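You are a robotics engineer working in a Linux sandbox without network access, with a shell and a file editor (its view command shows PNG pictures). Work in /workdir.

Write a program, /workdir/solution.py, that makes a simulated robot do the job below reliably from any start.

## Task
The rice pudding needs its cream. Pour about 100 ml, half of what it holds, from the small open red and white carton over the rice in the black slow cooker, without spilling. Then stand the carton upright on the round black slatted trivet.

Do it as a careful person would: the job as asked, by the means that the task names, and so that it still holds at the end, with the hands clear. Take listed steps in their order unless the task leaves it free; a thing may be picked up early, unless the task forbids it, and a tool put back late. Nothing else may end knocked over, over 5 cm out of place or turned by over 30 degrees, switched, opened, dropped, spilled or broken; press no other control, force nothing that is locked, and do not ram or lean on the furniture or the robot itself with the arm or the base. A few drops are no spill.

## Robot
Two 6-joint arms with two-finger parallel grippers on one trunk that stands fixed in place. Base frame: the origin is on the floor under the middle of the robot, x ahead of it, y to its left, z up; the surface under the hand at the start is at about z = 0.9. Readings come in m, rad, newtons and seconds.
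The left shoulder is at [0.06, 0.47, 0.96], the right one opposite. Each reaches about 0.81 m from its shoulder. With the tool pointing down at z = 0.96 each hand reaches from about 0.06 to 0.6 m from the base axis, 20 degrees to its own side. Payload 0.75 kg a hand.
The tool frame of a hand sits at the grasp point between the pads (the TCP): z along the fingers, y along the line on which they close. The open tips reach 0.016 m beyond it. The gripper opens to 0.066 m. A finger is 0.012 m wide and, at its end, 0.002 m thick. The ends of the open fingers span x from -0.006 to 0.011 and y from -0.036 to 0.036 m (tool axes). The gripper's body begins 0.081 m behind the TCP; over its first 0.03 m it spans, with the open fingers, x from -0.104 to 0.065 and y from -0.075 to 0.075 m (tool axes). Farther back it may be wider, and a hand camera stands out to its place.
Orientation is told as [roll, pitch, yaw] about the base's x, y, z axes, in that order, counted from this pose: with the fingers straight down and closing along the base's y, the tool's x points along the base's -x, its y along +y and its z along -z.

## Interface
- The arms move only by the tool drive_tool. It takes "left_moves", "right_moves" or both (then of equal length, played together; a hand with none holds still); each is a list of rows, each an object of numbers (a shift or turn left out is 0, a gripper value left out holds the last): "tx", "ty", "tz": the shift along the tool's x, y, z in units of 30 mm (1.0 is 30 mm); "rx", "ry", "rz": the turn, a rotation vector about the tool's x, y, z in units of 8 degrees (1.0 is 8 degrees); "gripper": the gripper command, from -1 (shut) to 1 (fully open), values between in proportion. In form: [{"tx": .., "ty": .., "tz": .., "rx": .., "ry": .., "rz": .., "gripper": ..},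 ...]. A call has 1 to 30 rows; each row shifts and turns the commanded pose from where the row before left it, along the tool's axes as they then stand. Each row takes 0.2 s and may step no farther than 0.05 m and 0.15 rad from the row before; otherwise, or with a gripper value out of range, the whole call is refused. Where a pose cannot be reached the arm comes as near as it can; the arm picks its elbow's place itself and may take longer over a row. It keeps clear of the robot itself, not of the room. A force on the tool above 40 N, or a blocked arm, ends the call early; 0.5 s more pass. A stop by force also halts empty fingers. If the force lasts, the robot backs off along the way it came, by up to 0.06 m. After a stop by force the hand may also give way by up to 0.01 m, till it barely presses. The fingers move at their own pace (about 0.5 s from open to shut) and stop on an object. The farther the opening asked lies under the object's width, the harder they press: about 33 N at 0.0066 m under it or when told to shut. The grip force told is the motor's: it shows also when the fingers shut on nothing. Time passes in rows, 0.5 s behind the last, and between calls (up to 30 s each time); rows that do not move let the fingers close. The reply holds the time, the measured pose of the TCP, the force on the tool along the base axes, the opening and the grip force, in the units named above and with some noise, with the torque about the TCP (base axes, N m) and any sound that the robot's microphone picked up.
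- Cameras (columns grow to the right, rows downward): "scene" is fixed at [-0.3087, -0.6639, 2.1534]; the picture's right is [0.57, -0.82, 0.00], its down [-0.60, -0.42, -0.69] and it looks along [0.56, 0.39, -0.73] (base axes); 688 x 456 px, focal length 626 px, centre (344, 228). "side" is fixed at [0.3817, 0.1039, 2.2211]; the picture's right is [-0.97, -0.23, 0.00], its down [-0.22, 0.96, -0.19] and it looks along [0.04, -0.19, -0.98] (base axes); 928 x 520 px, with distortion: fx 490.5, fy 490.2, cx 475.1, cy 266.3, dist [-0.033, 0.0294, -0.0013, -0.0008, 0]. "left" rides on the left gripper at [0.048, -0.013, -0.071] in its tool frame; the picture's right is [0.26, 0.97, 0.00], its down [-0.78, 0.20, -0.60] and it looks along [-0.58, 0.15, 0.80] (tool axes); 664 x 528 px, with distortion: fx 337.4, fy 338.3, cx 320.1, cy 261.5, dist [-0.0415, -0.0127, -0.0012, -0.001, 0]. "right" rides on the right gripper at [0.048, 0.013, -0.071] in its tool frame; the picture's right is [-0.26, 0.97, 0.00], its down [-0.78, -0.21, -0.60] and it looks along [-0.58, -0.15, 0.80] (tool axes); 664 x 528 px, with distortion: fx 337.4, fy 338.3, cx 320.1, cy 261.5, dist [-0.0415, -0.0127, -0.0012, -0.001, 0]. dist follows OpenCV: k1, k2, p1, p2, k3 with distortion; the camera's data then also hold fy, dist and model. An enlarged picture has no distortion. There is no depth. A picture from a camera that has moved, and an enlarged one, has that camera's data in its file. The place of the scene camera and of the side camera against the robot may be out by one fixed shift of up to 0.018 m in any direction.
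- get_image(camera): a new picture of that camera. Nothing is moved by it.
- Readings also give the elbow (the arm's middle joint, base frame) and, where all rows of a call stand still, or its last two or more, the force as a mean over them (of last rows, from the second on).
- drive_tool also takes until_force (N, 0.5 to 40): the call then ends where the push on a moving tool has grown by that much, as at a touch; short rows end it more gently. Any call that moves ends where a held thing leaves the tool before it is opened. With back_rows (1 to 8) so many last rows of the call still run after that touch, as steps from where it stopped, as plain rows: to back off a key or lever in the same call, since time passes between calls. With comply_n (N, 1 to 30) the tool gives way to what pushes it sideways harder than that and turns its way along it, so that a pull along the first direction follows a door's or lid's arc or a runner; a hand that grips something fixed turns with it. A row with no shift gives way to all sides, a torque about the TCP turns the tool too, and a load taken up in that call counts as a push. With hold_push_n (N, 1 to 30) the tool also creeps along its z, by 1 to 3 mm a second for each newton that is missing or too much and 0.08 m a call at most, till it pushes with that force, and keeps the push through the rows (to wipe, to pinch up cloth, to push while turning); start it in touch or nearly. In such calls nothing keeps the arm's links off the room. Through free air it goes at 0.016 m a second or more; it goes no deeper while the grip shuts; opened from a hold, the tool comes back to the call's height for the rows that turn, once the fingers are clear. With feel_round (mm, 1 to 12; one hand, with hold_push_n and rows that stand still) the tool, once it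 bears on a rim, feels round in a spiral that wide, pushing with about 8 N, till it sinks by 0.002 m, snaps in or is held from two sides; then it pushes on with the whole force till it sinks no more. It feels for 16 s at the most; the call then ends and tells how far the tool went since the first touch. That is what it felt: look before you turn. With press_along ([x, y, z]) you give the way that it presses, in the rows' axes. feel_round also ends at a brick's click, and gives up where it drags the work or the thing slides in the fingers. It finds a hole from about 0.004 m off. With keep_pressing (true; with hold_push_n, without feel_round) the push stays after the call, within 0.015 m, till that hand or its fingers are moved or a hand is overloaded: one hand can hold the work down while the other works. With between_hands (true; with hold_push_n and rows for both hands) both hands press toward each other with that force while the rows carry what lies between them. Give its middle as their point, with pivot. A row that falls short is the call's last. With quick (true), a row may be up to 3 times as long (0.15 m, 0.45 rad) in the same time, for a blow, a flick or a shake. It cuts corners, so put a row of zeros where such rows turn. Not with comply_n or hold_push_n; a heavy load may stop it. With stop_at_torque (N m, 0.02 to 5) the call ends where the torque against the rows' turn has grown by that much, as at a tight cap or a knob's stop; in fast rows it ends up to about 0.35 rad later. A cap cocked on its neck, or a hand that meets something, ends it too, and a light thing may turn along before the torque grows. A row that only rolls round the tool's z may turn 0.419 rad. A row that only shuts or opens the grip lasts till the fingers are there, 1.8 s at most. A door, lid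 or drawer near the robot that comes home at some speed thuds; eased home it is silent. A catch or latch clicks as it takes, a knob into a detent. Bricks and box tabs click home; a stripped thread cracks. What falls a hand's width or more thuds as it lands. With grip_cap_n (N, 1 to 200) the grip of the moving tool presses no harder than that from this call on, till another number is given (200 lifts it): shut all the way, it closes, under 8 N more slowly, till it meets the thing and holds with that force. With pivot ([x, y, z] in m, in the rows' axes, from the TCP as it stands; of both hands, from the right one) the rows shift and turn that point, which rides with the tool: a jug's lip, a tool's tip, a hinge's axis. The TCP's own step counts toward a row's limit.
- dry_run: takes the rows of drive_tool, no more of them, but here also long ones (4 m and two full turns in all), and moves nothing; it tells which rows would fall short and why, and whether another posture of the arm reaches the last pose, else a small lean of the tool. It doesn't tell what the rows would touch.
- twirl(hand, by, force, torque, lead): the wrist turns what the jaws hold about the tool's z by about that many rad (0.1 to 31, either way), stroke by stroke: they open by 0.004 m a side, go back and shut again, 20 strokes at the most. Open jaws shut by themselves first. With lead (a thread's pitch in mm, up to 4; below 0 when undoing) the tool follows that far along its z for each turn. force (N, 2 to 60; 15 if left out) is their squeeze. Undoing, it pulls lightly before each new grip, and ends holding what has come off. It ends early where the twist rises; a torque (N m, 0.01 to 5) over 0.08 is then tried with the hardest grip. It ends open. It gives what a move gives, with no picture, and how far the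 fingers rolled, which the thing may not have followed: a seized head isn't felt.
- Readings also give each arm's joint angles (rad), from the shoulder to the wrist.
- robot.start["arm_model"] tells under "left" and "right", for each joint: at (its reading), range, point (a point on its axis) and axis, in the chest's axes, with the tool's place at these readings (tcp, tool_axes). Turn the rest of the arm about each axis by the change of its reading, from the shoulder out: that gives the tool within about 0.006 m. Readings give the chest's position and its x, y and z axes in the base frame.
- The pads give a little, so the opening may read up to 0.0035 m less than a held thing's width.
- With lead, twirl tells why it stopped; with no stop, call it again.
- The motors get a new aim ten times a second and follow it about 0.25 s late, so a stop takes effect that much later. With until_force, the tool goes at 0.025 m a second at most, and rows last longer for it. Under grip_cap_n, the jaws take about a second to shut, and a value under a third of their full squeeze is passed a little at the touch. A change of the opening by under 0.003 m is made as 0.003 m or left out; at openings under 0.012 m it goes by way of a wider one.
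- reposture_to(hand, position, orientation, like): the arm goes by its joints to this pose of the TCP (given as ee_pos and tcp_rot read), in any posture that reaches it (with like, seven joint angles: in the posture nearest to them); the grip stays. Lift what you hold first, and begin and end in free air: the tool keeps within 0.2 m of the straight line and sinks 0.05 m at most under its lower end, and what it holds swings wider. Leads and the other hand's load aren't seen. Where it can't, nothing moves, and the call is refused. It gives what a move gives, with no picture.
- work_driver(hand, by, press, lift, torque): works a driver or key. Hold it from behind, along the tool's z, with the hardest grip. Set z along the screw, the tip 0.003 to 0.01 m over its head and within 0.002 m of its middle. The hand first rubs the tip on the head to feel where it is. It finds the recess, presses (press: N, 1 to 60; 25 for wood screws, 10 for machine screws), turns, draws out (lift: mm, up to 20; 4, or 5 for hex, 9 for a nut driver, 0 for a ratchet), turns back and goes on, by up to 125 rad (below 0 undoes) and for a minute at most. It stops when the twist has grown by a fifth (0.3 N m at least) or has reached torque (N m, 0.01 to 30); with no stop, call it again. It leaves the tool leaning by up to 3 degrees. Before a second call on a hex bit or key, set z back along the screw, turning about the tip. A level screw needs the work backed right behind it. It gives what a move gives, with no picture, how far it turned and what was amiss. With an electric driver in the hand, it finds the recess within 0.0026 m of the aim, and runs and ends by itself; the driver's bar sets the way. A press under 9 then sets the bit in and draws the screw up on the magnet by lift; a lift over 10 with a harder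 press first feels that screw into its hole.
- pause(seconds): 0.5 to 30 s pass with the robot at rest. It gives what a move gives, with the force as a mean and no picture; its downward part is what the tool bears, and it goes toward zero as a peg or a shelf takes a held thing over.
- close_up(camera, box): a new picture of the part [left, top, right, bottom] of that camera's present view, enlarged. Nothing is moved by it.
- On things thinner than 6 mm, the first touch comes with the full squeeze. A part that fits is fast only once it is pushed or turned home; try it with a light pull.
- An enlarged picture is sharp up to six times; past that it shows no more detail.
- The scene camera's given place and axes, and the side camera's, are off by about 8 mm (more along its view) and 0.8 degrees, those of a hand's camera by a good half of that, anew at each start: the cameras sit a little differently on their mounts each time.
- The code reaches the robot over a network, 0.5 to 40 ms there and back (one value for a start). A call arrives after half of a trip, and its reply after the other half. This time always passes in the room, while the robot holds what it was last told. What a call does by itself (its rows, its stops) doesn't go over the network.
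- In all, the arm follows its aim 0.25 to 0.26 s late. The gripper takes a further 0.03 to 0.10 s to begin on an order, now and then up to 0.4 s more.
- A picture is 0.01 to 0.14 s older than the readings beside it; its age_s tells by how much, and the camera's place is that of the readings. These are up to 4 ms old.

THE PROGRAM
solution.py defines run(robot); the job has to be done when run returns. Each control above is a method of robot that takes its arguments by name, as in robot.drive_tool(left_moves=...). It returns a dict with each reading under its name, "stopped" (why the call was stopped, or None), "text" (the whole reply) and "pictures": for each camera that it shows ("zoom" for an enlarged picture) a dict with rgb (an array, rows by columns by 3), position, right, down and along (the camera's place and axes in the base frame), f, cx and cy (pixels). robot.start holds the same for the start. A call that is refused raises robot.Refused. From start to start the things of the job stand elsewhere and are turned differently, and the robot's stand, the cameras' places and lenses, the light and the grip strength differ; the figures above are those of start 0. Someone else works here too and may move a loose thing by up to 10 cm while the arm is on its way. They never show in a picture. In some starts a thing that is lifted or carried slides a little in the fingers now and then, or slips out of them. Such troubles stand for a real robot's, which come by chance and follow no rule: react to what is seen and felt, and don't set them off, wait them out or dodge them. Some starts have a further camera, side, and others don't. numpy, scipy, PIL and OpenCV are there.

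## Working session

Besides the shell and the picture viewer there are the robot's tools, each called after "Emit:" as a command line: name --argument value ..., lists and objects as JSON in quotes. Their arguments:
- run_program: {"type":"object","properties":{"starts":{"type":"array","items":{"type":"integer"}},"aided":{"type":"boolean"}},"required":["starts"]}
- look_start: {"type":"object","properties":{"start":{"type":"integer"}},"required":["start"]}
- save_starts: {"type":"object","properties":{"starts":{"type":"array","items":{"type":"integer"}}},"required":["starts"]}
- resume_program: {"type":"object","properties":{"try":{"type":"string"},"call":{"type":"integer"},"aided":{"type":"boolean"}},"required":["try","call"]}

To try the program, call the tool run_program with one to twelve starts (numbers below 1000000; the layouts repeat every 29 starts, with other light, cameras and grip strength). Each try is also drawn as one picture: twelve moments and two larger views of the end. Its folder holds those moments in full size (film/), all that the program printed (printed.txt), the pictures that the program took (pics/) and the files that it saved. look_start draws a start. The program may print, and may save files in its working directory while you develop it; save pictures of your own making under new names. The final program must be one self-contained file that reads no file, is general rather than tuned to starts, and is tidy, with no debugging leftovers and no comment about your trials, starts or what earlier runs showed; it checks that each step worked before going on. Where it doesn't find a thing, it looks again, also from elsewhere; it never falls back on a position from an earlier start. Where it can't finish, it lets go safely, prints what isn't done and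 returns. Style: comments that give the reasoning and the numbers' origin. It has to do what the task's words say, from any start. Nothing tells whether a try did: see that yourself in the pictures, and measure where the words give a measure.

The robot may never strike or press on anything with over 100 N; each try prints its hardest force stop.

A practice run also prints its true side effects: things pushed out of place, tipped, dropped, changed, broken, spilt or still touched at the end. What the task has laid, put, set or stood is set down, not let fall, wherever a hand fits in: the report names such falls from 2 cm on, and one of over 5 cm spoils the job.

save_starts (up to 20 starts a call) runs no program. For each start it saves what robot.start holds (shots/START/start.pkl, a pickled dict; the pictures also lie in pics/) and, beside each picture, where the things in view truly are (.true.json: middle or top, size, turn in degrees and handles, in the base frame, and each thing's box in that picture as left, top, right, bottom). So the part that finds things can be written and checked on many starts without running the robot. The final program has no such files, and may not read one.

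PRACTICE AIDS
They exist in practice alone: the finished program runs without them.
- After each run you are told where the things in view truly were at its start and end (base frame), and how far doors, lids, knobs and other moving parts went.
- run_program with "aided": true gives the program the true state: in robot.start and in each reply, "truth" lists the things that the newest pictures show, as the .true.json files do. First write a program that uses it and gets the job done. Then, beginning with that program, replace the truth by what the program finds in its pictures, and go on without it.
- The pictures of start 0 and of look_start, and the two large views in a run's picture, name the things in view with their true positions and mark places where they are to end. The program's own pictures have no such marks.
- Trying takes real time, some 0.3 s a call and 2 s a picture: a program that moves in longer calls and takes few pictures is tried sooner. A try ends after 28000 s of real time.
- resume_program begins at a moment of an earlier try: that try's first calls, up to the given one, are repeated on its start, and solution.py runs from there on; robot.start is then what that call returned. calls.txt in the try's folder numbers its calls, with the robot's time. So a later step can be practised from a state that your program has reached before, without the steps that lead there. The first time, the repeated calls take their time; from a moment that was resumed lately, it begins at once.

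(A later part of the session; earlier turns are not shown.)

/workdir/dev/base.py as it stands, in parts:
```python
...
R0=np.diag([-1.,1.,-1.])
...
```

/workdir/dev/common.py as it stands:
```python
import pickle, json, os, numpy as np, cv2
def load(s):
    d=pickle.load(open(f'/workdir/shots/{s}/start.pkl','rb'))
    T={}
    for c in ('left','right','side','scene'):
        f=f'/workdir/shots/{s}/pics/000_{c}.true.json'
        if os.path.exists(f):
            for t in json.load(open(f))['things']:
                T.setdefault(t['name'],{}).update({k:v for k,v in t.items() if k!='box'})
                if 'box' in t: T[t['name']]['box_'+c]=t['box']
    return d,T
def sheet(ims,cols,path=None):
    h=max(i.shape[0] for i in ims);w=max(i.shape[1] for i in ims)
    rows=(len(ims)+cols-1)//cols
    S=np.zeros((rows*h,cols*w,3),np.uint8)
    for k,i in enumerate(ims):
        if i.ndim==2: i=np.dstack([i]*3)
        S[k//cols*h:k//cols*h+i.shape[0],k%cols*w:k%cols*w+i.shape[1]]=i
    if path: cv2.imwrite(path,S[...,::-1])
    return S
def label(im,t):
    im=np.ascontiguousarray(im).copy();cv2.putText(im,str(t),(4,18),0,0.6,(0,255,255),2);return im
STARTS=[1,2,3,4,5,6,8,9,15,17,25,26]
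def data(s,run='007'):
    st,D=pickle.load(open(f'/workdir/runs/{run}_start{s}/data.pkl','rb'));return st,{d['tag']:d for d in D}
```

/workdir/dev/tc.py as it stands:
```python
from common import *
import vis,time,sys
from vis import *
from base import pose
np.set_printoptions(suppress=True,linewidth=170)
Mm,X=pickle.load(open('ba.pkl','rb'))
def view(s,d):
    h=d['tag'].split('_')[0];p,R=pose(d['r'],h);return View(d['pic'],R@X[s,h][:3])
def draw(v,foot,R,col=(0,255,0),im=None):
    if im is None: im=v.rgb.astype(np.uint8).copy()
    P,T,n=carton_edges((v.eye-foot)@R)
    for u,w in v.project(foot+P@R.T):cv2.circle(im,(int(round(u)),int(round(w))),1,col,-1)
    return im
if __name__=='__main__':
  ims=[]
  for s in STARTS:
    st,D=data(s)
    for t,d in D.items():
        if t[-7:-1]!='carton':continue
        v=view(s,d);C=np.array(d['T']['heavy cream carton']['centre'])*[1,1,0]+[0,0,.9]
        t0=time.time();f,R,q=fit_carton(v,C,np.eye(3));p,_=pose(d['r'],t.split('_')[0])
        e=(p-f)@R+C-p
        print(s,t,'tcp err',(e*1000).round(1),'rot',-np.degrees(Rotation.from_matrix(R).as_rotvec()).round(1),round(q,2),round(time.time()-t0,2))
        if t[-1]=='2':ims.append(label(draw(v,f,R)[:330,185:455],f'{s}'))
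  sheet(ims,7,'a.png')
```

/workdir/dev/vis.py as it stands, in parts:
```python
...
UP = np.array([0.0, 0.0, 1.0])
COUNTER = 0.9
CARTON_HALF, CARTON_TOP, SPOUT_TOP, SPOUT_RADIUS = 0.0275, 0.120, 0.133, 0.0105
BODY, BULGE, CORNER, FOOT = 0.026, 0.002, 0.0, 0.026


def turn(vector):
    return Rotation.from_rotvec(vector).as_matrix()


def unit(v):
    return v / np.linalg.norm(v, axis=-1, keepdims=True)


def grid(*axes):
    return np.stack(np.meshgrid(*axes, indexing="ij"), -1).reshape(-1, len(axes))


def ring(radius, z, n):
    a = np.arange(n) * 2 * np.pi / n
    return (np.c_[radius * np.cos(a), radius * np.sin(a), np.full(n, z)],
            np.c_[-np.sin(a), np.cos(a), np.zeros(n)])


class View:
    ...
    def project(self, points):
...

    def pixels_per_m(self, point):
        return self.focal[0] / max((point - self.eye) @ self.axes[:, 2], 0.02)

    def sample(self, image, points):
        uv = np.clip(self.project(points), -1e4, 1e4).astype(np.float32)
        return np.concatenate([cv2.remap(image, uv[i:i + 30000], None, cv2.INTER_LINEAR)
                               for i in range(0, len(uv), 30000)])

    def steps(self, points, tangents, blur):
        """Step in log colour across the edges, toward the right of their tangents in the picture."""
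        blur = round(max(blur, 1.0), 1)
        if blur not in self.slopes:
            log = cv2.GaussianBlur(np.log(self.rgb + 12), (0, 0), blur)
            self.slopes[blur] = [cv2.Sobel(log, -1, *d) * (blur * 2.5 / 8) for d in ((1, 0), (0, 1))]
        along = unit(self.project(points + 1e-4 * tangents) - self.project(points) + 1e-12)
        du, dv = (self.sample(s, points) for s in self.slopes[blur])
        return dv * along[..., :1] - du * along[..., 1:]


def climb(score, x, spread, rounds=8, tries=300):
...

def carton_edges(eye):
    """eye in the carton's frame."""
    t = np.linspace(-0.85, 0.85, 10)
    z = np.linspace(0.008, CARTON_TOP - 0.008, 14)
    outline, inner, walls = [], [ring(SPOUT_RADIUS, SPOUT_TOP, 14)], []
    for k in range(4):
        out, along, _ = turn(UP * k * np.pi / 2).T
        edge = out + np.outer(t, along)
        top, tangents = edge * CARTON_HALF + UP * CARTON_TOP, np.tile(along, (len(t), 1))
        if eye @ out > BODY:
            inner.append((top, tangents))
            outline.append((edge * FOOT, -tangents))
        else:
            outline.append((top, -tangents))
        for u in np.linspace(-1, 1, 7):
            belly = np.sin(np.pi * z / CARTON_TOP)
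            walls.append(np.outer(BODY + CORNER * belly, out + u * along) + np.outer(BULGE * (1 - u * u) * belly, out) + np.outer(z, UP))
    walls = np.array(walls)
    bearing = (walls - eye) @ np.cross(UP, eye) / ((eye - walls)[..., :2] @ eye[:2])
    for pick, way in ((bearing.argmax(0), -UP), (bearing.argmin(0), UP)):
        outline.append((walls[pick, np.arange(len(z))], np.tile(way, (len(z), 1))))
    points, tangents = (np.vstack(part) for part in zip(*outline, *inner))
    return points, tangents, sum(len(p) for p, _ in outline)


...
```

View /workdir/dev/a.png

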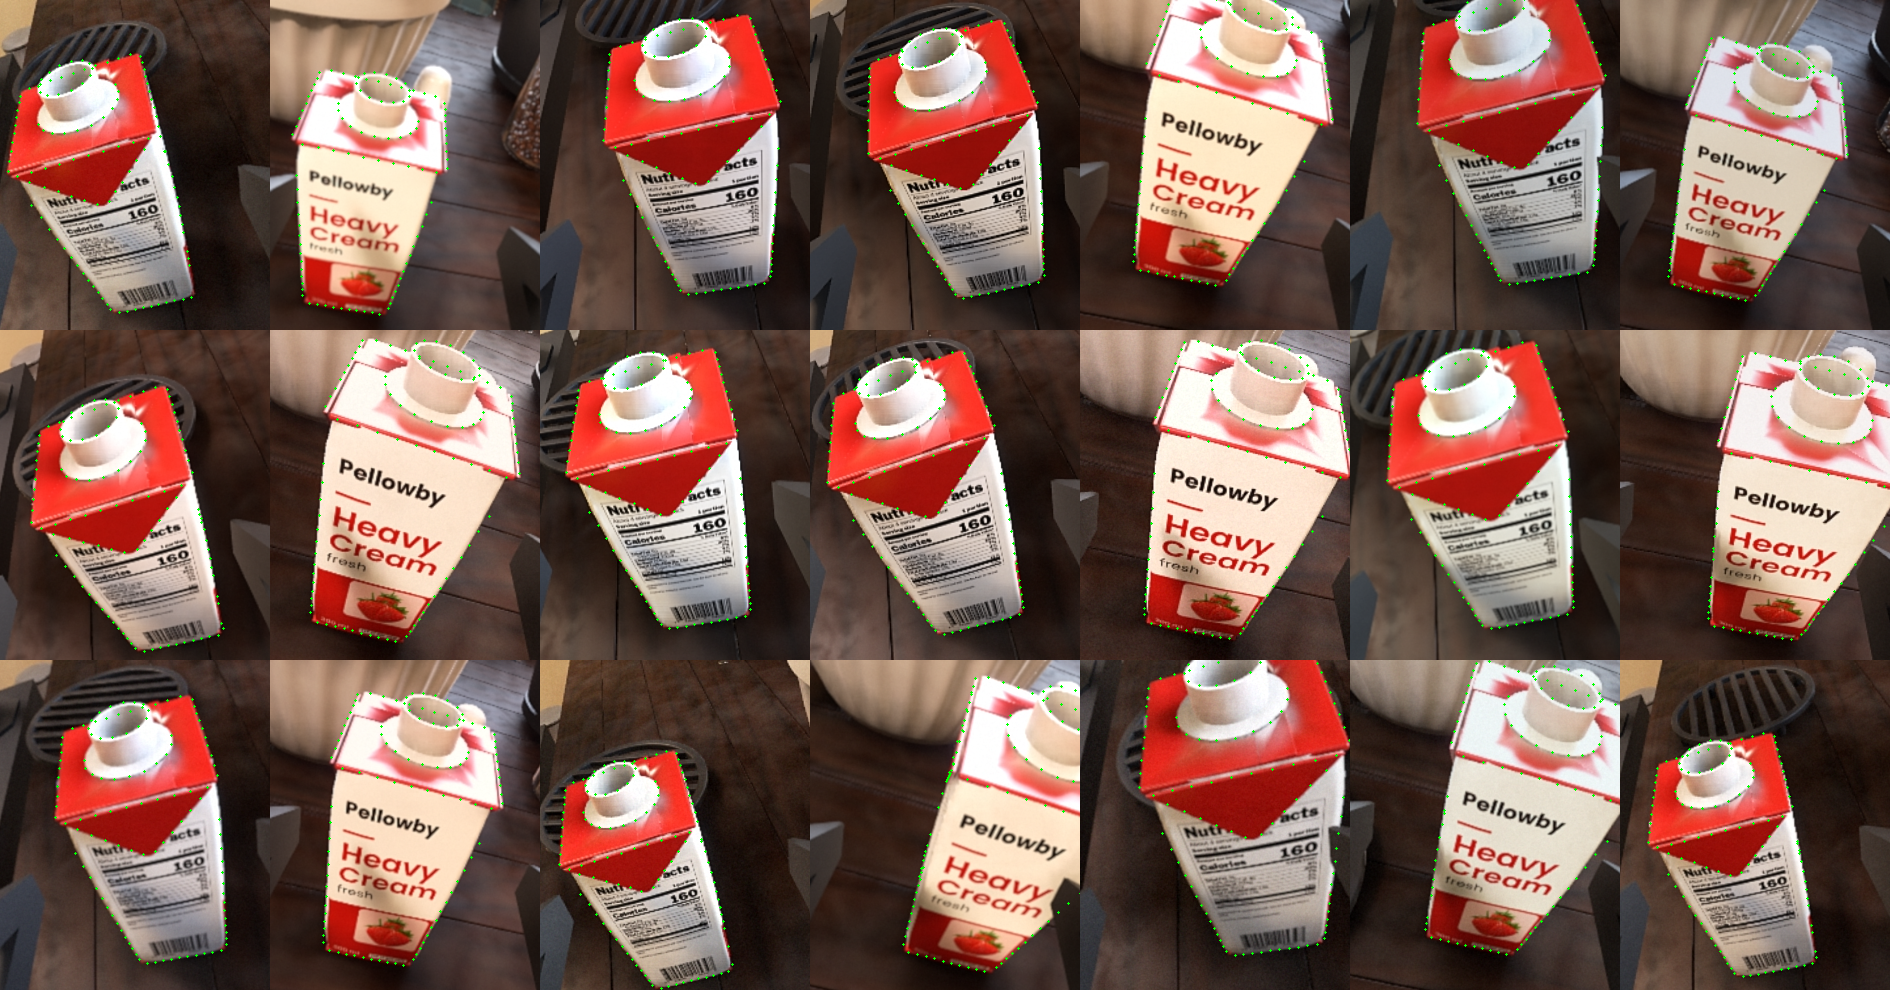

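```bash
cd /workdir/dev; python3 - <<'E'
s=open('vis.py').read()
s=s.replace('''CARTON_HALF, CARTON_TOP, SPOUT_TOP, SPOUT_RADIUS = 0.0275, 0.120, 0.133, 0.0105
BODY, BULGE, CORNER, FOOT = 0.026, 0.002, 0.0, 0.026
''','''BODY, BULGE, TOP_HALF, TOP = 0.0265, 0.002, np.array([0.0269, 0.0284, 0]), 0.1205
SPOUT_RADIUS, SPOUT_TOP = 0.0102, 0.133
''')
s=s.replace('log = cv2.GaussianBlur(np.log(self.rgb + 12), (0, 0), blur)','soft = cv2.GaussianBlur(np.sqrt(self.rgb / 255), (0, 0), blur)').replace('cv2.Sobel(log','cv2.Sobel(soft')
a=s.index('def carton_edges')
s=s[:a]+'''def segment(a, b, n):
    return a + np.outer(np.linspace(0.08, 0.92, n), b - a), np.tile(unit(b - a), (n, 1))


def carton_edges(eye):
    z = np.linspace(0.008, 0.105, 14)
    flange = ring(0.016, TOP + 0.002, 20)
    near = flange[0][:, :2] @ eye[:2] > 0
    outline, inner, walls = [], [ring(SPOUT_RADIUS, SPOUT_TOP, 14), (flange[0][near], flange[1][near])], []
    for k in range(4):
        out, along, _ = turn(UP * k * np.pi / 2).T
        top = lambda u, drop=0.0: (out + u * along) * TOP_HALF + UP * (TOP - drop)
        if eye @ out < BODY:
            outline.append(segment(top(1), top(-1), 10))
        else:
            outline.append(segment((out + along) * BODY, (out - along) * BODY, 10))
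            inner.append(segment(top(1), top(-1), 10))
            if k % 2:
                inner += [segment(top(u), top(0, 0.025), 5) for u in (-0.9, 0.9)]
        for u in np.linspace(-1, 1, 7):
            belly = BULGE * (1 - u * u) * np.sin(np.pi * z / TOP)
            walls.append((out + u * along) * BODY + np.outer(belly, out) + np.outer(z, UP))
    walls = np.array(walls)
    bearing = (walls - eye) @ np.cross(UP, eye) / ((eye - walls)[..., :2] @ eye[:2])
    for pick, way in ((bearing.argmax(0), -UP), (bearing.argmin(0), UP)):
        outline.append((walls[pick, np.arange(len(z))], np.tile(way, (len(z), 1))))
    points, tangents = (np.vstack(part) for part in zip(*outline, *inner))
    return points, tangents, sum(len(p) for p, _ in outline)


def fit_carton(view, foot, axes, slack=0.012, lean=0.06):
    middle = UP * TOP * 0.7
    centre = foot + axes @ middle
    scale = view.pixels_per_m(centre)
    depth = np.eye(3) + np.outer(*[unit(centre - view.eye)] * 2)
    x = np.zeros(6)
    for blur, spread in ((0.004, 1.0), (0.0015, 0.3), (0.0005, 0.1)):
        R = turn(x[3:]) @ axes
        points, tangents, n = carton_edges((view.eye - centre - depth @ x[:3]) @ R + middle)

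        def score(X):
            R = (turn(X[:, 3:]) @ axes).transpose(0, 2, 1)
            step = view.steps((centre + X[:, :3] @ depth)[:, None] + (points - middle) @ R, tangents @ R, blur * scale)
            e = np.c_[np.maximum(step[:, :n, 0], 0), np.abs(step[:, n:]).max(2)]
            return (e / (e + 0.15)).mean(1) - 0.003 * (X[:, 3:5] ** 2).sum(1) / lean ** 2

        x, quality = climb(score, x, spread * np.r_[[slack] * 3, lean, lean, 0.15])
    R = turn(x[3:]) @ axes
    return centre + depth @ x[:3] - R @ middle, R, quality


def carton_colours(view, feet, axes):
    """How well the colours in and round the outline suit the carton: 0 to 1 for each foot."""
    rng = np.random.default_rng(0)
    inside = rng.uniform([-0.02, -0.02, 0.005], [0.02, 0.02, TOP], (40, 3))
    inside = np.vstack([inside, ring(0.022, TOP, 16)[0]])
    sideways = unit(np.cross(UP, feet - view.eye))
    beside = grid([-0.052, 0.052], np.linspace(0, TOP, 6))
    r, g, b = np.moveaxis(view.sample(view.rgb, feet[:, None] + inside), -1, 0)
    outside = view.sample(view.rgb, feet[:, None] + beside[:, :1] * sideways[:, None] + beside[:, 1:] * UP)[..., 0]
    red = (r > 70) & (r - g > 0.25 * r) & (r - g > 4 * (g - b))
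    white = (np.minimum(g, b) > 0.65 * r) & (r > 70)
    dark = outside < 0.6 * np.median(r, 1)[:, None]
    return ((red | white).mean(1) ** 2 * np.minimum(red.mean(1) / 0.15, 1) * np.minimum(white.mean(1) / 0.15, 1) * dark.mean(1))


def find_carton(view, around, reach):
    steps = np.arange(-reach, reach + 1e-6, 0.008)
    feet = around + grid(steps, steps, [0])
    feet = feet[view.sees(feet + UP * TOP / 2)]
    if not len(feet):
        return None
    colours = carton_colours(view, feet, None)
    foot = feet[colours.argmax()]
    fits = [fit_carton(view, foot, turn(UP * yaw)) for yaw in np.radians([0, 30, 60, 90, 120, 150])]
    return max(fits, key=lambda f: f[2]) + (colours.max(), foot)
'''
s=s.replace('''    def pixels_per_m''','''    def sees(self, points):
        uv = self.project(points)
        return ((points - self.eye) @ self.axes[:, 2] > 0.02) & (uv > 0).all(-1) & (uv < self.rgb.shape[1::-1]).all(-1)

    def pixels_per_m''')
open('vis.py','w').write(s)
E
cat > tc4.py <<'E'
from tc import *
CP=pickle.load(open('cposes.pkl','rb'));E={}
for s in STARTS:
    st,D=data(s)
    for t,d in D.items():
        if t[-7:-1]!='carton':continue
        v=view(s,d);f0,R0=CP[s,t];t0=time.time()
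        f,R,q,c,ft=find_carton(v,np.array([.4,0,.9]),.3)
        w=np.degrees(Rotation.from_matrix(R@R0.T).as_rotvec());w[2]=(w[2]+90)%180-90
        zz=np.degrees(np.cross(R0[:,2],R[:,2]))
        E.setdefault(t,[]).append(np.r_[(f+R[:,2]*.09-f0-R0[:,2]*.09)*1000,zz[:2],w[2],q,c,time.time()-t0])
for t,e in E.items():e=np.array(e);print(t,'\n mean',e.mean(0).round(2),'\n max ',abs(e).max(0).round(2),'minq',e[:,6:8].min(0).round(2))
E
time python3 tc4.py
```

```text
right_carton0 
 mean [-0.01 -0.14  0.36 -0.01  0.11  0.41  0.66  1.    0.98] 
 max  [0.27 1.27 1.69 0.23 0.34 1.46 0.69 1.   1.05] minq [0.64 0.96]
right_carton1 
 mean [-0.06  0.04  0.06  0.03  0.01  0.09  0.66  0.98  0.97] 
 max  [0.17 0.31 0.33 0.14 0.14 0.88 0.69 1.   1.05] minq [0.63 0.9 ]
right_carton2 
 mean [-0.08  0.04  0.06  0.1  -0.    0.18  0.61  0.96  1.01] 
 max  [0.18 0.17 0.2  0.18 0.11 0.64 0.66 1.   1.11] minq [0.52 0.82]
left_carton0 
 mean [-0.5   0.09  0.3   0.01  0.29 -0.03  0.61  0.93  1.01] 
 max  [1.06 0.36 1.07 0.22 0.56 0.76 0.64 1.   1.09] minq [0.59 0.86]
left_carton1 
 mean [-0.71  0.01  0.23 -0.24  0.2  -0.37  0.54  0.93  0.99] 
 max  [1.24 0.1  0.77 0.48 0.37 1.62 0.56 1.   1.15] minq [0.51 0.86]
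left_carton2 
 mean [-0.46  0.01 -0.02 -0.15  0.29 -0.17  0.5   0.86  1.05] 
 max  [0.78 0.21 0.28 0.32 0.47 1.12 0.52 1.   1.17] minq [0.47 0.77]
real	1m3.431s
user	1m3.397s
sys	0m0.247s
```

```bash
cd /workdir/dev; cat > tc5.py <<'E'
from tc import *
feet0=grid(np.arange(.2,.8,.008),np.arange(-.7,.7,.008),[.9])
def test(v,C):
    feet=feet0[v.sees(feet0+UP*.06)]
    if not len(feet):return None
    c=carton_colours(v,feet,None);near=np.linalg.norm(feet-C,axis=1)<.09
    return (round(float(c[near].max()),2) if near.any() else None,round(float(c[~near].max()),2),feet[~near][c[~near].argmax()][:2].round(2).tolist())
for s in range(0,40):
    d,T=load(s);C=np.array(T['heavy cream carton']['centre'])*[1,1,0]+[0,0,.9]
    print(s,[(c,test(View(d['pictures'][c]),C)) for c in('scene','side')])
for s in STARTS[:5]:
    st,D=data(s)
    print([(t,test(view(s,d),np.array(d['T']['heavy cream carton']['centre'])*[1,1,0]+[0,0,.9])[:2]) for t,d in D.items() if t[-6:-1] in('crock','rivet') or t.endswith('start')])
ims=[]
for s in (1,5,17):
    st,D=data(s)
    for t in('right_crock0','right_crock1','left_trivet0','left_trivet1'):ims.append(cv2.resize(D[t]['pic']['rgb'],None,fx=.72,fy=.72,interpolation=cv2.INTER_AREA))
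sheet(ims,4,'a.png')
E
time python3 tc5.py
```

```text
0 [('scene', (0.9, 0.3, [0.76, 0.69])), ('side', (0.9, 0.36, [0.64, -0.64]))]
1 [('scene', (0.9, 0.07, [0.32, 0.06])), ('side', (0.93, 0.18, [0.63, -0.57]))]
2 [('scene', (0.59, 0.2, [0.67, -0.66])), ('side', (0.93, 0.11, [0.79, 0.63]))]
3 [('scene', (0.9, 0.26, [0.77, 0.64])), ('side', (1.0, 0.26, [0.62, -0.66]))]
4 [('scene', (0.93, 0.23, [0.43, -0.13])), ('side', (0.96, 0.3, [0.62, -0.63]))]
5 [('scene', (0.93, 0.27, [0.7, -0.6])), ('side', (1.0, 0.11, [0.62, -0.64]))]
6 [('scene', (0.86, 0.35, [0.47, -0.02])), ('side', (0.93, 0.28, [0.64, -0.68]))]
7 [('scene', (0.86, 0.23, [0.8, 0.62])), ('side', (0.93, 0.06, [0.61, -0.68]))]
8 [('scene', (1.0, 0.56, [0.49, -0.08])), ('side', (1.0, 0.26, [0.63, -0.64]))]
9 [('scene', (0.93, 0.47, [0.5, -0.02])), ('side', (1.0, 0.3, [0.62, -0.56]))]
10 [('scene', (1.0, 0.27, [0.41, -0.14])), ('side', (0.1, 0.23, [0.55, 0.1]))]
11 [('scene', (0.93, 0.26, [0.66, -0.56])), ('side', (1.0, 0.23, [0.6, -0.6]))]
12 [('scene', (0.86, 0.82, [0.48, -0.09])), ('side', (0.96, 0.15, [0.61, -0.7]))]
13 [('scene', (0.93, 0.53, [0.47, -0.0])), ('side', (1.0, 0.27, [0.62, -0.64]))]
14 [('scene', (0.83, 0.28, [0.5, 0.02])), ('side', (1.0, 0.13, [0.63, -0.62]))]
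15 [('scene', (0.96, 0.32, [0.77, 0.67])), ('side', (0.77, 0.72, [0.45, 0.02]))]
16 [('scene', (0.9, 0.34, [0.5, 0.01])), ('side', (1.0, 0.41, [0.6, -0.62]))]
17 [('scene', (0.96, 0.0, [0.64, -0.4])), ('side', (0.67, 0.24, [0.76, 0.67]))]
18 [('scene', (0.9, 0.43, [0.5, -0.0])), ('side', (1.0, 0.26, [0.62, -0.6]))]
19 [('scene', (0.59, 0.21, [0.48, -0.08])), ('side', (0.96, 0.25, [0.62, -0.69]))]
20 [('scene', (0.73, 0.33, [0.46, -0.08])), ('side', (1.0, 0.02, [0.58, -0.22]))]
21 [('scene', (0.83, 0.23, [0.65, -0.62])), ('side', (0.04, 0.48, [0.7, -0.6]))]
22 [('scene', (0.8, 0.2, [0.64, -0.6])), ('side', (0.9, 0.18, [0.62, -0.66]))]
23 [('scene', (0.96, 0.65, [0.61, -0.55])), ('side', (0.59, 0.49, [0.51, 0.06]))]
24 [('scene', (1.0, 0.07, [0.66, -0.68])), ('side', (0.86, 0.4, [0.34, -0.16]))]
25 [('scene', (0.93, 0.3, [0.76, 0.69])), ('side', (1.0, 0.35, [0.62, -0.63]))]
26 [('scene', (0.83, 0.8, [0.5, -0.14])), ('side', (1.0, 0.11, [0.62, -0.7]))]
27 [('scene', (0.86, 0.17, [0.48, -0.0])), ('side', (1.0, 0.26, [0.62, -0.65]))]
28 [('scene', (0.86, 0.23, [0.77, 0.63])), ('side', (0.86, 0.39, [0.53, 0.01]))]
29 [('scene', (0.86, 0.25, [0.32, -0.12])), ('side', (1.0, 0.19, [0.62, -0.64]))]
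30 [('scene', (1.0, 0.03, [0.78, -0.52])), ('side', (1.0, 0.15, [0.55, -0.14]))]
31 [('scene', (0.96, 0.37, [0.77, 0.59])), ('side', (1.0, 0.11, [0.61, -0.31]))]
32 [('scene', (1.0, 0.28, [0.78, 0.68])), ('side', (0.8, 0.27, [0.47, 0.0]))]
33 [('scene', (0.86, 0.25, [0.32, -0.11])), ('side', (1.0, 0.17, [0.6, -0.66]))]
34 [('scene', (0.93, 0.03, [0.63, -0.67])), ('side', (0.65, 0.15, [0.68, -0.6]))]
35 [('scene', (0.93, 0.28, [0.31, -0.16])), ('side', (0.96, 0.24, [0.62, -0.69]))]
36 [('scene', (1.0, 0.4, [0.61, -0.64])), ('side', (0.54, 0.51, [0.71, -0.64]))]
37 [('scene', (0.86, 0.31, [0.47, 0.03])), ('side', (0.96, 0.38, [0.62, -0.62]))]
38 [('scene', (0.93, 0.1, [0.34, 0.08])), ('side', (1.0, 0.3, [0.62, -0.58]))]
39 [('scene', (0.96, 0.27, [0.72, 0.68])), ('side', (0.86, 0.28, [0.64, -0.64]))]
[('right_start', (None, 0.27)), ('left_start', (None, 0.18)), ('right_crock0', (0.0, 0.05)), ('right_crock1', (0.36, 0.2)), ('left_trivet0', (0.9, 0.21)), ('left_trivet1', (0.59, 0.45))]
[('right_start', (0.0, 0.1)), ('left_start', (None, 0.19)), ('right_crock0', (0.04, 0.02)), ('right_crock1', (0.27, 0.0)), ('left_trivet0', (0.86, 0.21)), ('left_trivet1', (0.0, 0.18))]
[('right_start', (None, 0.18)), ('left_start', (None, 0.12)), ('right_crock0', (0.0, 0.01)), ('right_crock1', (0.7, 0.3)), ('left_trivet0', (0.8, 0.03)), ('left_trivet1', (0.77, 0.27))]
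[('right_start', (None, 0.14)), ('left_start', (None, 0.22)), ('right_crock0', (0.0, 0.01)), ('right_crock1', (0.44, 0.2)), ('left_trivet0', (0.75, 0.03)), ('left_trivet1', (0.0, 0.24))]
[('right_start', (None, 0.18)), ('left_start', (None, 0.21)), ('right_crock0', (0.0, 0.05)), ('right_crock1', (0.21, 0.06)), ('left_trivet0', (0.33, 0.08)), ('left_trivet1', (0.76, 0.08))]
real	0m6.237s
user	0m5.515s
sys	0m1.146s
```

View /workdir/dev/a.png

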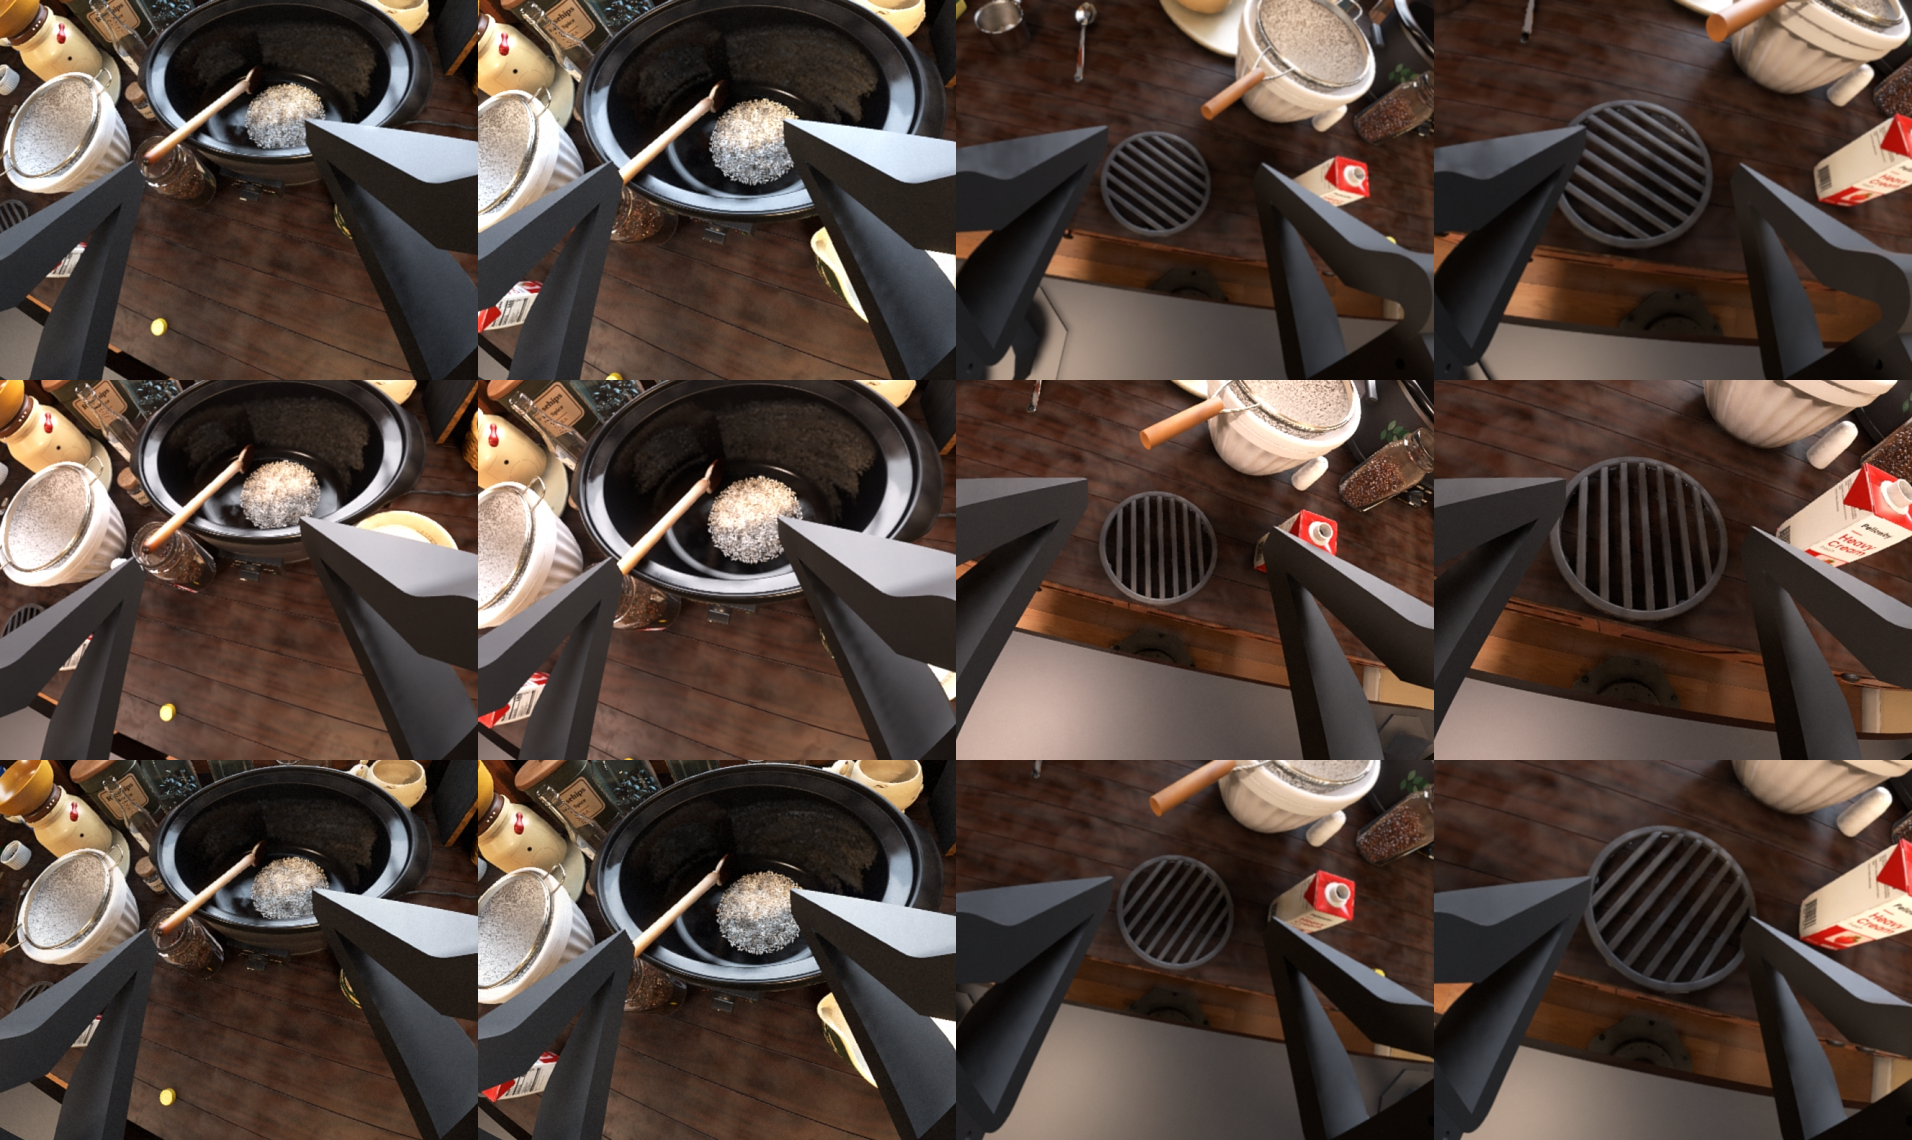

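```bash
cd /workdir/dev
cat >> vis.py <<'E'


RICE_RADIUS, RICE_LEVEL = 0.067, 0.945
TRIVET_RADIUS, TRIVET_TOP, SLAT_PITCH = 0.09, 0.918, 0.0195


def disc_mean(image, inner, outer):
    n = int(np.ceil(outer))
    r = np.hypot(*np.mgrid[-n:n + 1, -n:n + 1])
    kernel = ((r >= inner) & (r <= outer)).astype(np.float32)
    return cv2.filter2D(image.astype(np.float32), -1, kernel / kernel.sum(), borderType=cv2.BORDER_CONSTANT)


def plan_view(view, around, reach, cell):
    steps = np.arange(-reach, reach + 1e-6, cell)
    points = (around + grid(steps, steps, [0])).reshape(len(steps), len(steps), 3)
    return points, view.sample(view.rgb, points), view.sees(points)


def find_rice(view, around, reach):
    cell = 0.002
    points, rgb, seen = plan_view(view, np.r_[around[:2], RICE_LEVEL], reach + 0.13, cell)
    light = np.sqrt(rgb.min(2) / 255)
    grain = np.abs(light - cv2.GaussianBlur(light, (0, 0), 2))
    bright = cv2.GaussianBlur(light, (0, 0), 2) > 0.42
    rice = bright & (cv2.GaussianBlur(grain, (0, 0), 3) > 0.008)
    black = seen & (rgb.max(2) < 70) & (rgb[..., 0] - rgb[..., 2] < 12)
    score = disc_mean(rice, 0, RICE_RADIUS / cell) * disc_mean(black, 0.075 / cell, 0.125 / cell)
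    best = np.unravel_index(score.argmax(), score.shape)
    return points[best], score[best]


def find_trivet(view, around, reach):
    cell = 0.002
    points, rgb, seen = plan_view(view, np.r_[around[:2], TRIVET_TOP], reach + TRIVET_RADIUS, cell)
    log = np.log(rgb[..., 2] + 8)
    contrast = np.clip((log - cv2.GaussianBlur(log, (0, 0), 5)) / 0.15, -1, 1) * seen
    across = grid(*[np.arange(-12, 13) * cell] * 2)
    window = np.exp(-(across ** 2).sum(1) / (2 * 0.012 ** 2))
    score = np.zeros(log.shape)
    for way in np.radians(np.arange(0, 180, 10)):
        phase = points[..., :2] @ [np.cos(way), np.sin(way)] * 2 * np.pi / SLAT_PITCH
        wave = [cv2.GaussianBlur(contrast * f(phase), (0, 0), 8) for f in (np.cos, np.sin)]
        score = np.maximum(score, disc_mean(np.hypot(*wave) ** 2, 0, 0.08 / cell))
    best = np.unravel_index(score.argmax(), score.shape)
    return points[best], np.sqrt(score[best])


def fit_trivet(view, centre):
    rings = [ring(r, 0, 60) for r in (TRIVET_RADIUS, RIM)]
    points, tangents = (np.vstack(part) for part in zip(*rings))
    x = np.zeros(3)
    for blur, spread in ((0.002, 0.008), (0.001, 0.002)):
        def score(X):
            step = view.steps((centre + X)[:, None] + points, tangents, blur * view.pixels_per_m(centre))[..., 2]
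            e = np.maximum(np.c_[-step[:, :60], step[:, 60:]], 0)
            return (e / (e + 0.05)).mean(1)
        x, quality = climb(score, x, [spread] * 3)
    return centre + x, quality
RIM=0.081
E
cat > tr.py <<'E'
from tc import *
O=np.array([.5,0,.9]);ims=[]
for s in range(0,40):
    d,T=load(s);o=[]
    for c in('scene','side'):
        v=View(d['pictures'][c])
        for f,n in((find_rice,'stoneware crock'),(find_trivet,'trivet')):
            p,q=f(v,O,.6);o.append(f"{c} {n[:6]} {np.linalg.norm((p-T[n]['centre'])[:2])*1000:4.0f} {q:.2f}" if n in T else '-')
    print(s,' | '.join(o))
for s in STARTS:
    st,D=data(s);o=[]
    for t,f,n in(('right_crock0',find_rice,'stoneware crock'),('right_crock1',find_rice,'stoneware crock'),('left_trivet0',find_rice,'stoneware crock'),('left_trivet0',find_trivet,'trivet'),('left_trivet1',find_trivet,'trivet'),('right_carton0',find_trivet,'trivet'),('right_crock1',find_trivet,'trivet')):
        v=view(s,D[t]);p,q=f(v,O,.6);o.append(f"{((p-D[t]['T'][n]['centre'])[:2]*1000).round()} {q:.2f}")
        if t=='left_trivet1':ims.append(np.clip(plan_view(v,p,.11,.0007)[1]*2,0,255).astype(np.uint8))
    print(s,' | '.join(o))
sheet(ims,6,'a.png')
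E
time python3 tr.py
```

```text
0 scene stonew   40 0.48 | scene trivet   14 0.49 | side stonew   30 0.82 | side trivet    4 0.48
1 scene stonew  249 0.46 | scene trivet   34 0.37 | side stonew   17 0.67 | side trivet    4 0.49
2 scene stonew   59 0.44 | scene trivet   30 0.50 | side stonew   37 0.84 | side trivet   24 0.49
3 scene stonew  182 0.47 | scene trivet   23 0.52 | side stonew   30 0.84 | side trivet    9 0.51
4 scene stonew  223 0.43 | scene trivet   17 0.51 | side stonew   23 0.82 | side trivet    6 0.51
5 scene stonew  148 0.42 | scene trivet   29 0.50 | side stonew   22 0.85 | side trivet   12 0.50
6 scene stonew  311 0.42 | scene trivet   27 0.49 | side stonew   17 0.74 | side trivet    9 0.53
7 scene stonew   72 0.46 | scene trivet   29 0.51 | side stonew   23 0.83 | side trivet    4 0.50
8 scene stonew  450 0.58 | scene trivet    9 0.52 | side stonew   24 0.88 | side trivet   13 0.52
9 scene stonew  383 0.62 | scene trivet   21 0.49 | side stonew   16 0.68 | side trivet    9 0.49
10 scene stonew  225 0.43 | scene trivet   51 0.41 | side stonew  212 0.64 | side trivet   12 0.48
11 scene stonew  162 0.54 | scene trivet   16 0.51 | side stonew   32 0.88 | side trivet   11 0.48
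12 scene stonew  199 0.52 | scene trivet   19 0.52 | side stonew   20 0.69 | side trivet   12 0.53
13 scene stonew  898 0.35 | scene trivet    5 0.52 | side stonew   33 0.78 | side trivet    9 0.51
14 scene stonew   44 0.39 | scene trivet   30 0.50 | side stonew   23 0.70 | side trivet    8 0.50
15 scene stonew   23 0.68 | scene trivet   10 0.50 | side stonew  408 0.36 | side trivet   52 0.35
16 scene stonew  546 0.49 | scene trivet   12 0.50 | side stonew   13 0.85 | side trivet   35 0.49
17 scene stonew   51 0.79 | scene trivet   22 0.48 | side stonew  904 0.57 | side trivet   16 0.51
18 scene stonew  340 0.45 | scene trivet   16 0.49 | side stonew   17 0.67 | side trivet   11 0.49
19 scene stonew  188 0.36 | scene trivet   50 0.53 | side stonew   28 0.87 | side trivet    7 0.50
20 scene stonew  928 0.43 | scene trivet   28 0.53 | side stonew   25 0.88 | side trivet   11 0.53
21 scene stonew   56 0.38 | scene trivet   16 0.53 | side stonew  552 0.37 | side trivet   34 0.51
22 scene stonew  118 0.42 | scene trivet   26 0.50 | side stonew   30 0.81 | side trivet    3 0.51
23 scene stonew    8 0.79 | scene trivet   40 0.50 | side stonew   96 0.54 | side trivet   12 0.52
24 scene stonew   62 0.75 | scene trivet   18 0.50 | side stonew  683 0.39 | side trivet   12 0.51
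25 scene stonew   36 0.54 | scene trivet   18 0.53 | side stonew   23 0.81 | side trivet   10 0.53
26 scene stonew  322 0.54 | scene trivet   14 0.49 | side stonew   36 0.88 | side trivet   16 0.51
27 scene stonew  850 0.62 | scene trivet   21 0.53 | side stonew   27 0.81 | side trivet    6 0.52
28 scene stonew  337 0.36 | scene trivet   18 0.51 | side stonew  118 0.44 | side trivet   16 0.51
29 scene stonew  160 0.47 | scene trivet    9 0.49 | side stonew   26 0.88 | side trivet    5 0.49
30 scene stonew   29 0.66 | scene trivet   14 0.50 | side stonew  378 0.55 | side trivet   21 0.48
31 scene stonew   30 0.54 | scene trivet    8 0.50 | side stonew   26 0.87 | side trivet    3 0.49
32 scene stonew   24 0.57 | scene trivet   11 0.53 | side stonew  139 0.47 | side trivet    9 0.51
33 scene stonew  182 0.40 | scene trivet   11 0.51 | side stonew   30 0.89 | side trivet   14 0.49
34 scene stonew   33 0.60 | scene trivet    7 0.49 | side stonew  914 0.61 | side trivet   18 0.50
35 scene stonew  130 0.58 | scene trivet   18 0.50 | side stonew   22 0.87 | side trivet    6 0.52
36 scene stonew   12 0.82 | scene trivet   30 0.48 | side stonew  556 0.47 | side trivet   27 0.48
37 scene stonew  936 0.47 | scene trivet   34 0.53 | side stonew   21 0.89 | side trivet    8 0.48
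38 scene stonew  251 0.48 | scene trivet   22 0.42 | side stonew   26 0.87 | side trivet    1 0.45
39 scene stonew  142 0.50 | scene trivet   27 0.51 | side stonew   23 0.81 | side trivet    4 0.50
1 [ 12. -40.] 0.51 | [ 12. -26.] 0.55 | [-38. 212.] 0.32 | [-27.  -4.] 0.50 | [-23.   4.] 0.48 | [ 13. -48.] 0.44 | [693. 126.] 0.19
2 [ 22. -10.] 0.58 | [ 24. -12.] 0.69 | [-10. 204.] 0.29 | [-17.  17.] 0.50 | [-11.  17.] 0.45 | [-91. -23.] 0.15 | [685.  63.] 0.19
3 [  0. -28.] 0.47 | [  8. -20.] 0.60 | [ 28. 186.] 0.31 | [17.  9.] 0.52 | [19.  1.] 0.50 | [-9. 13.] 0.43 | [599.  81.] 0.20
4 [ 38. -10.] 0.60 | [ 32. -10.] 0.70 | [ 10. 148.] 0.35 | [-4.  5.] 0.52 | [-2.  1.] 0.49 | [  14. -215.] 0.13 | [672. 111.] 0.20
5 [ 30. -20.] 0.35 | [ 26. -22.] 0.47 | [-44. 204.] 0.27 | [-8.  3.] 0.52 | [-10.   1.] 0.50 | [ 4. 17.] 0.49 | [690. 275.] 0.19
6 [ 22. -18.] 0.52 | [ 22. -12.] 0.64 | [  8. 184.] 0.25 | [16.  6.] 0.52 | [14. -4.] 0.50 | [ 6. 24.] 0.47 | [710. 186.] 0.23
8 [ -6. -30.] 0.52 | [  4. -26.] 0.63 | [ 58. 116.] 0.36 | [  7. -11.] 0.52 | [ 1. -9.] 0.51 | [-11. -27.] 0.50 | [601.  49.] 0.22
9 [ -2. -20.] 0.53 | [ 10. -16.] 0.61 | [-556.  656.] 0.26 | [ 21. -25.] 0.49 | [  9. -23.] 0.46 | [-21.  21.] 0.43 | [647.  91.] 0.23
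15 [ 32. -24.] 0.59 | [ 28. -18.] 0.69 | [ -4. 162.] 0.33 | [-12.  -9.] 0.49 | [-16.  -3.] 0.48 | [10. -7.] 0.40 | [688. 101.] 0.22
17 [ -8. -46.] 0.50 | [  0. -34.] 0.58 | [ 54. 124.] 0.23 | [ 26. -14.] 0.48 | [ 12. -26.] 0.46 | [ -6. -60.] 0.34 | [602. 108.] 0.18
25 [34.  2.] 0.57 | [28. -4.] 0.66 | [-540.   70.] 0.37 | [24. -5.] 0.52 | [ 14. -11.] 0.50 | [-6. 75.] 0.23 | [686. 329.] 0.21
26 [  6. -34.] 0.40 | [ 10. -26.] 0.53 | [-58. 196.] 0.17 | [-25.   0.] 0.51 | [-17.   6.] 0.43 | [ -3. -64.] 0.37 | [657.  52.] 0.21
real	2m25.159s
user	2m22.526s
sys	0m3.444s
```

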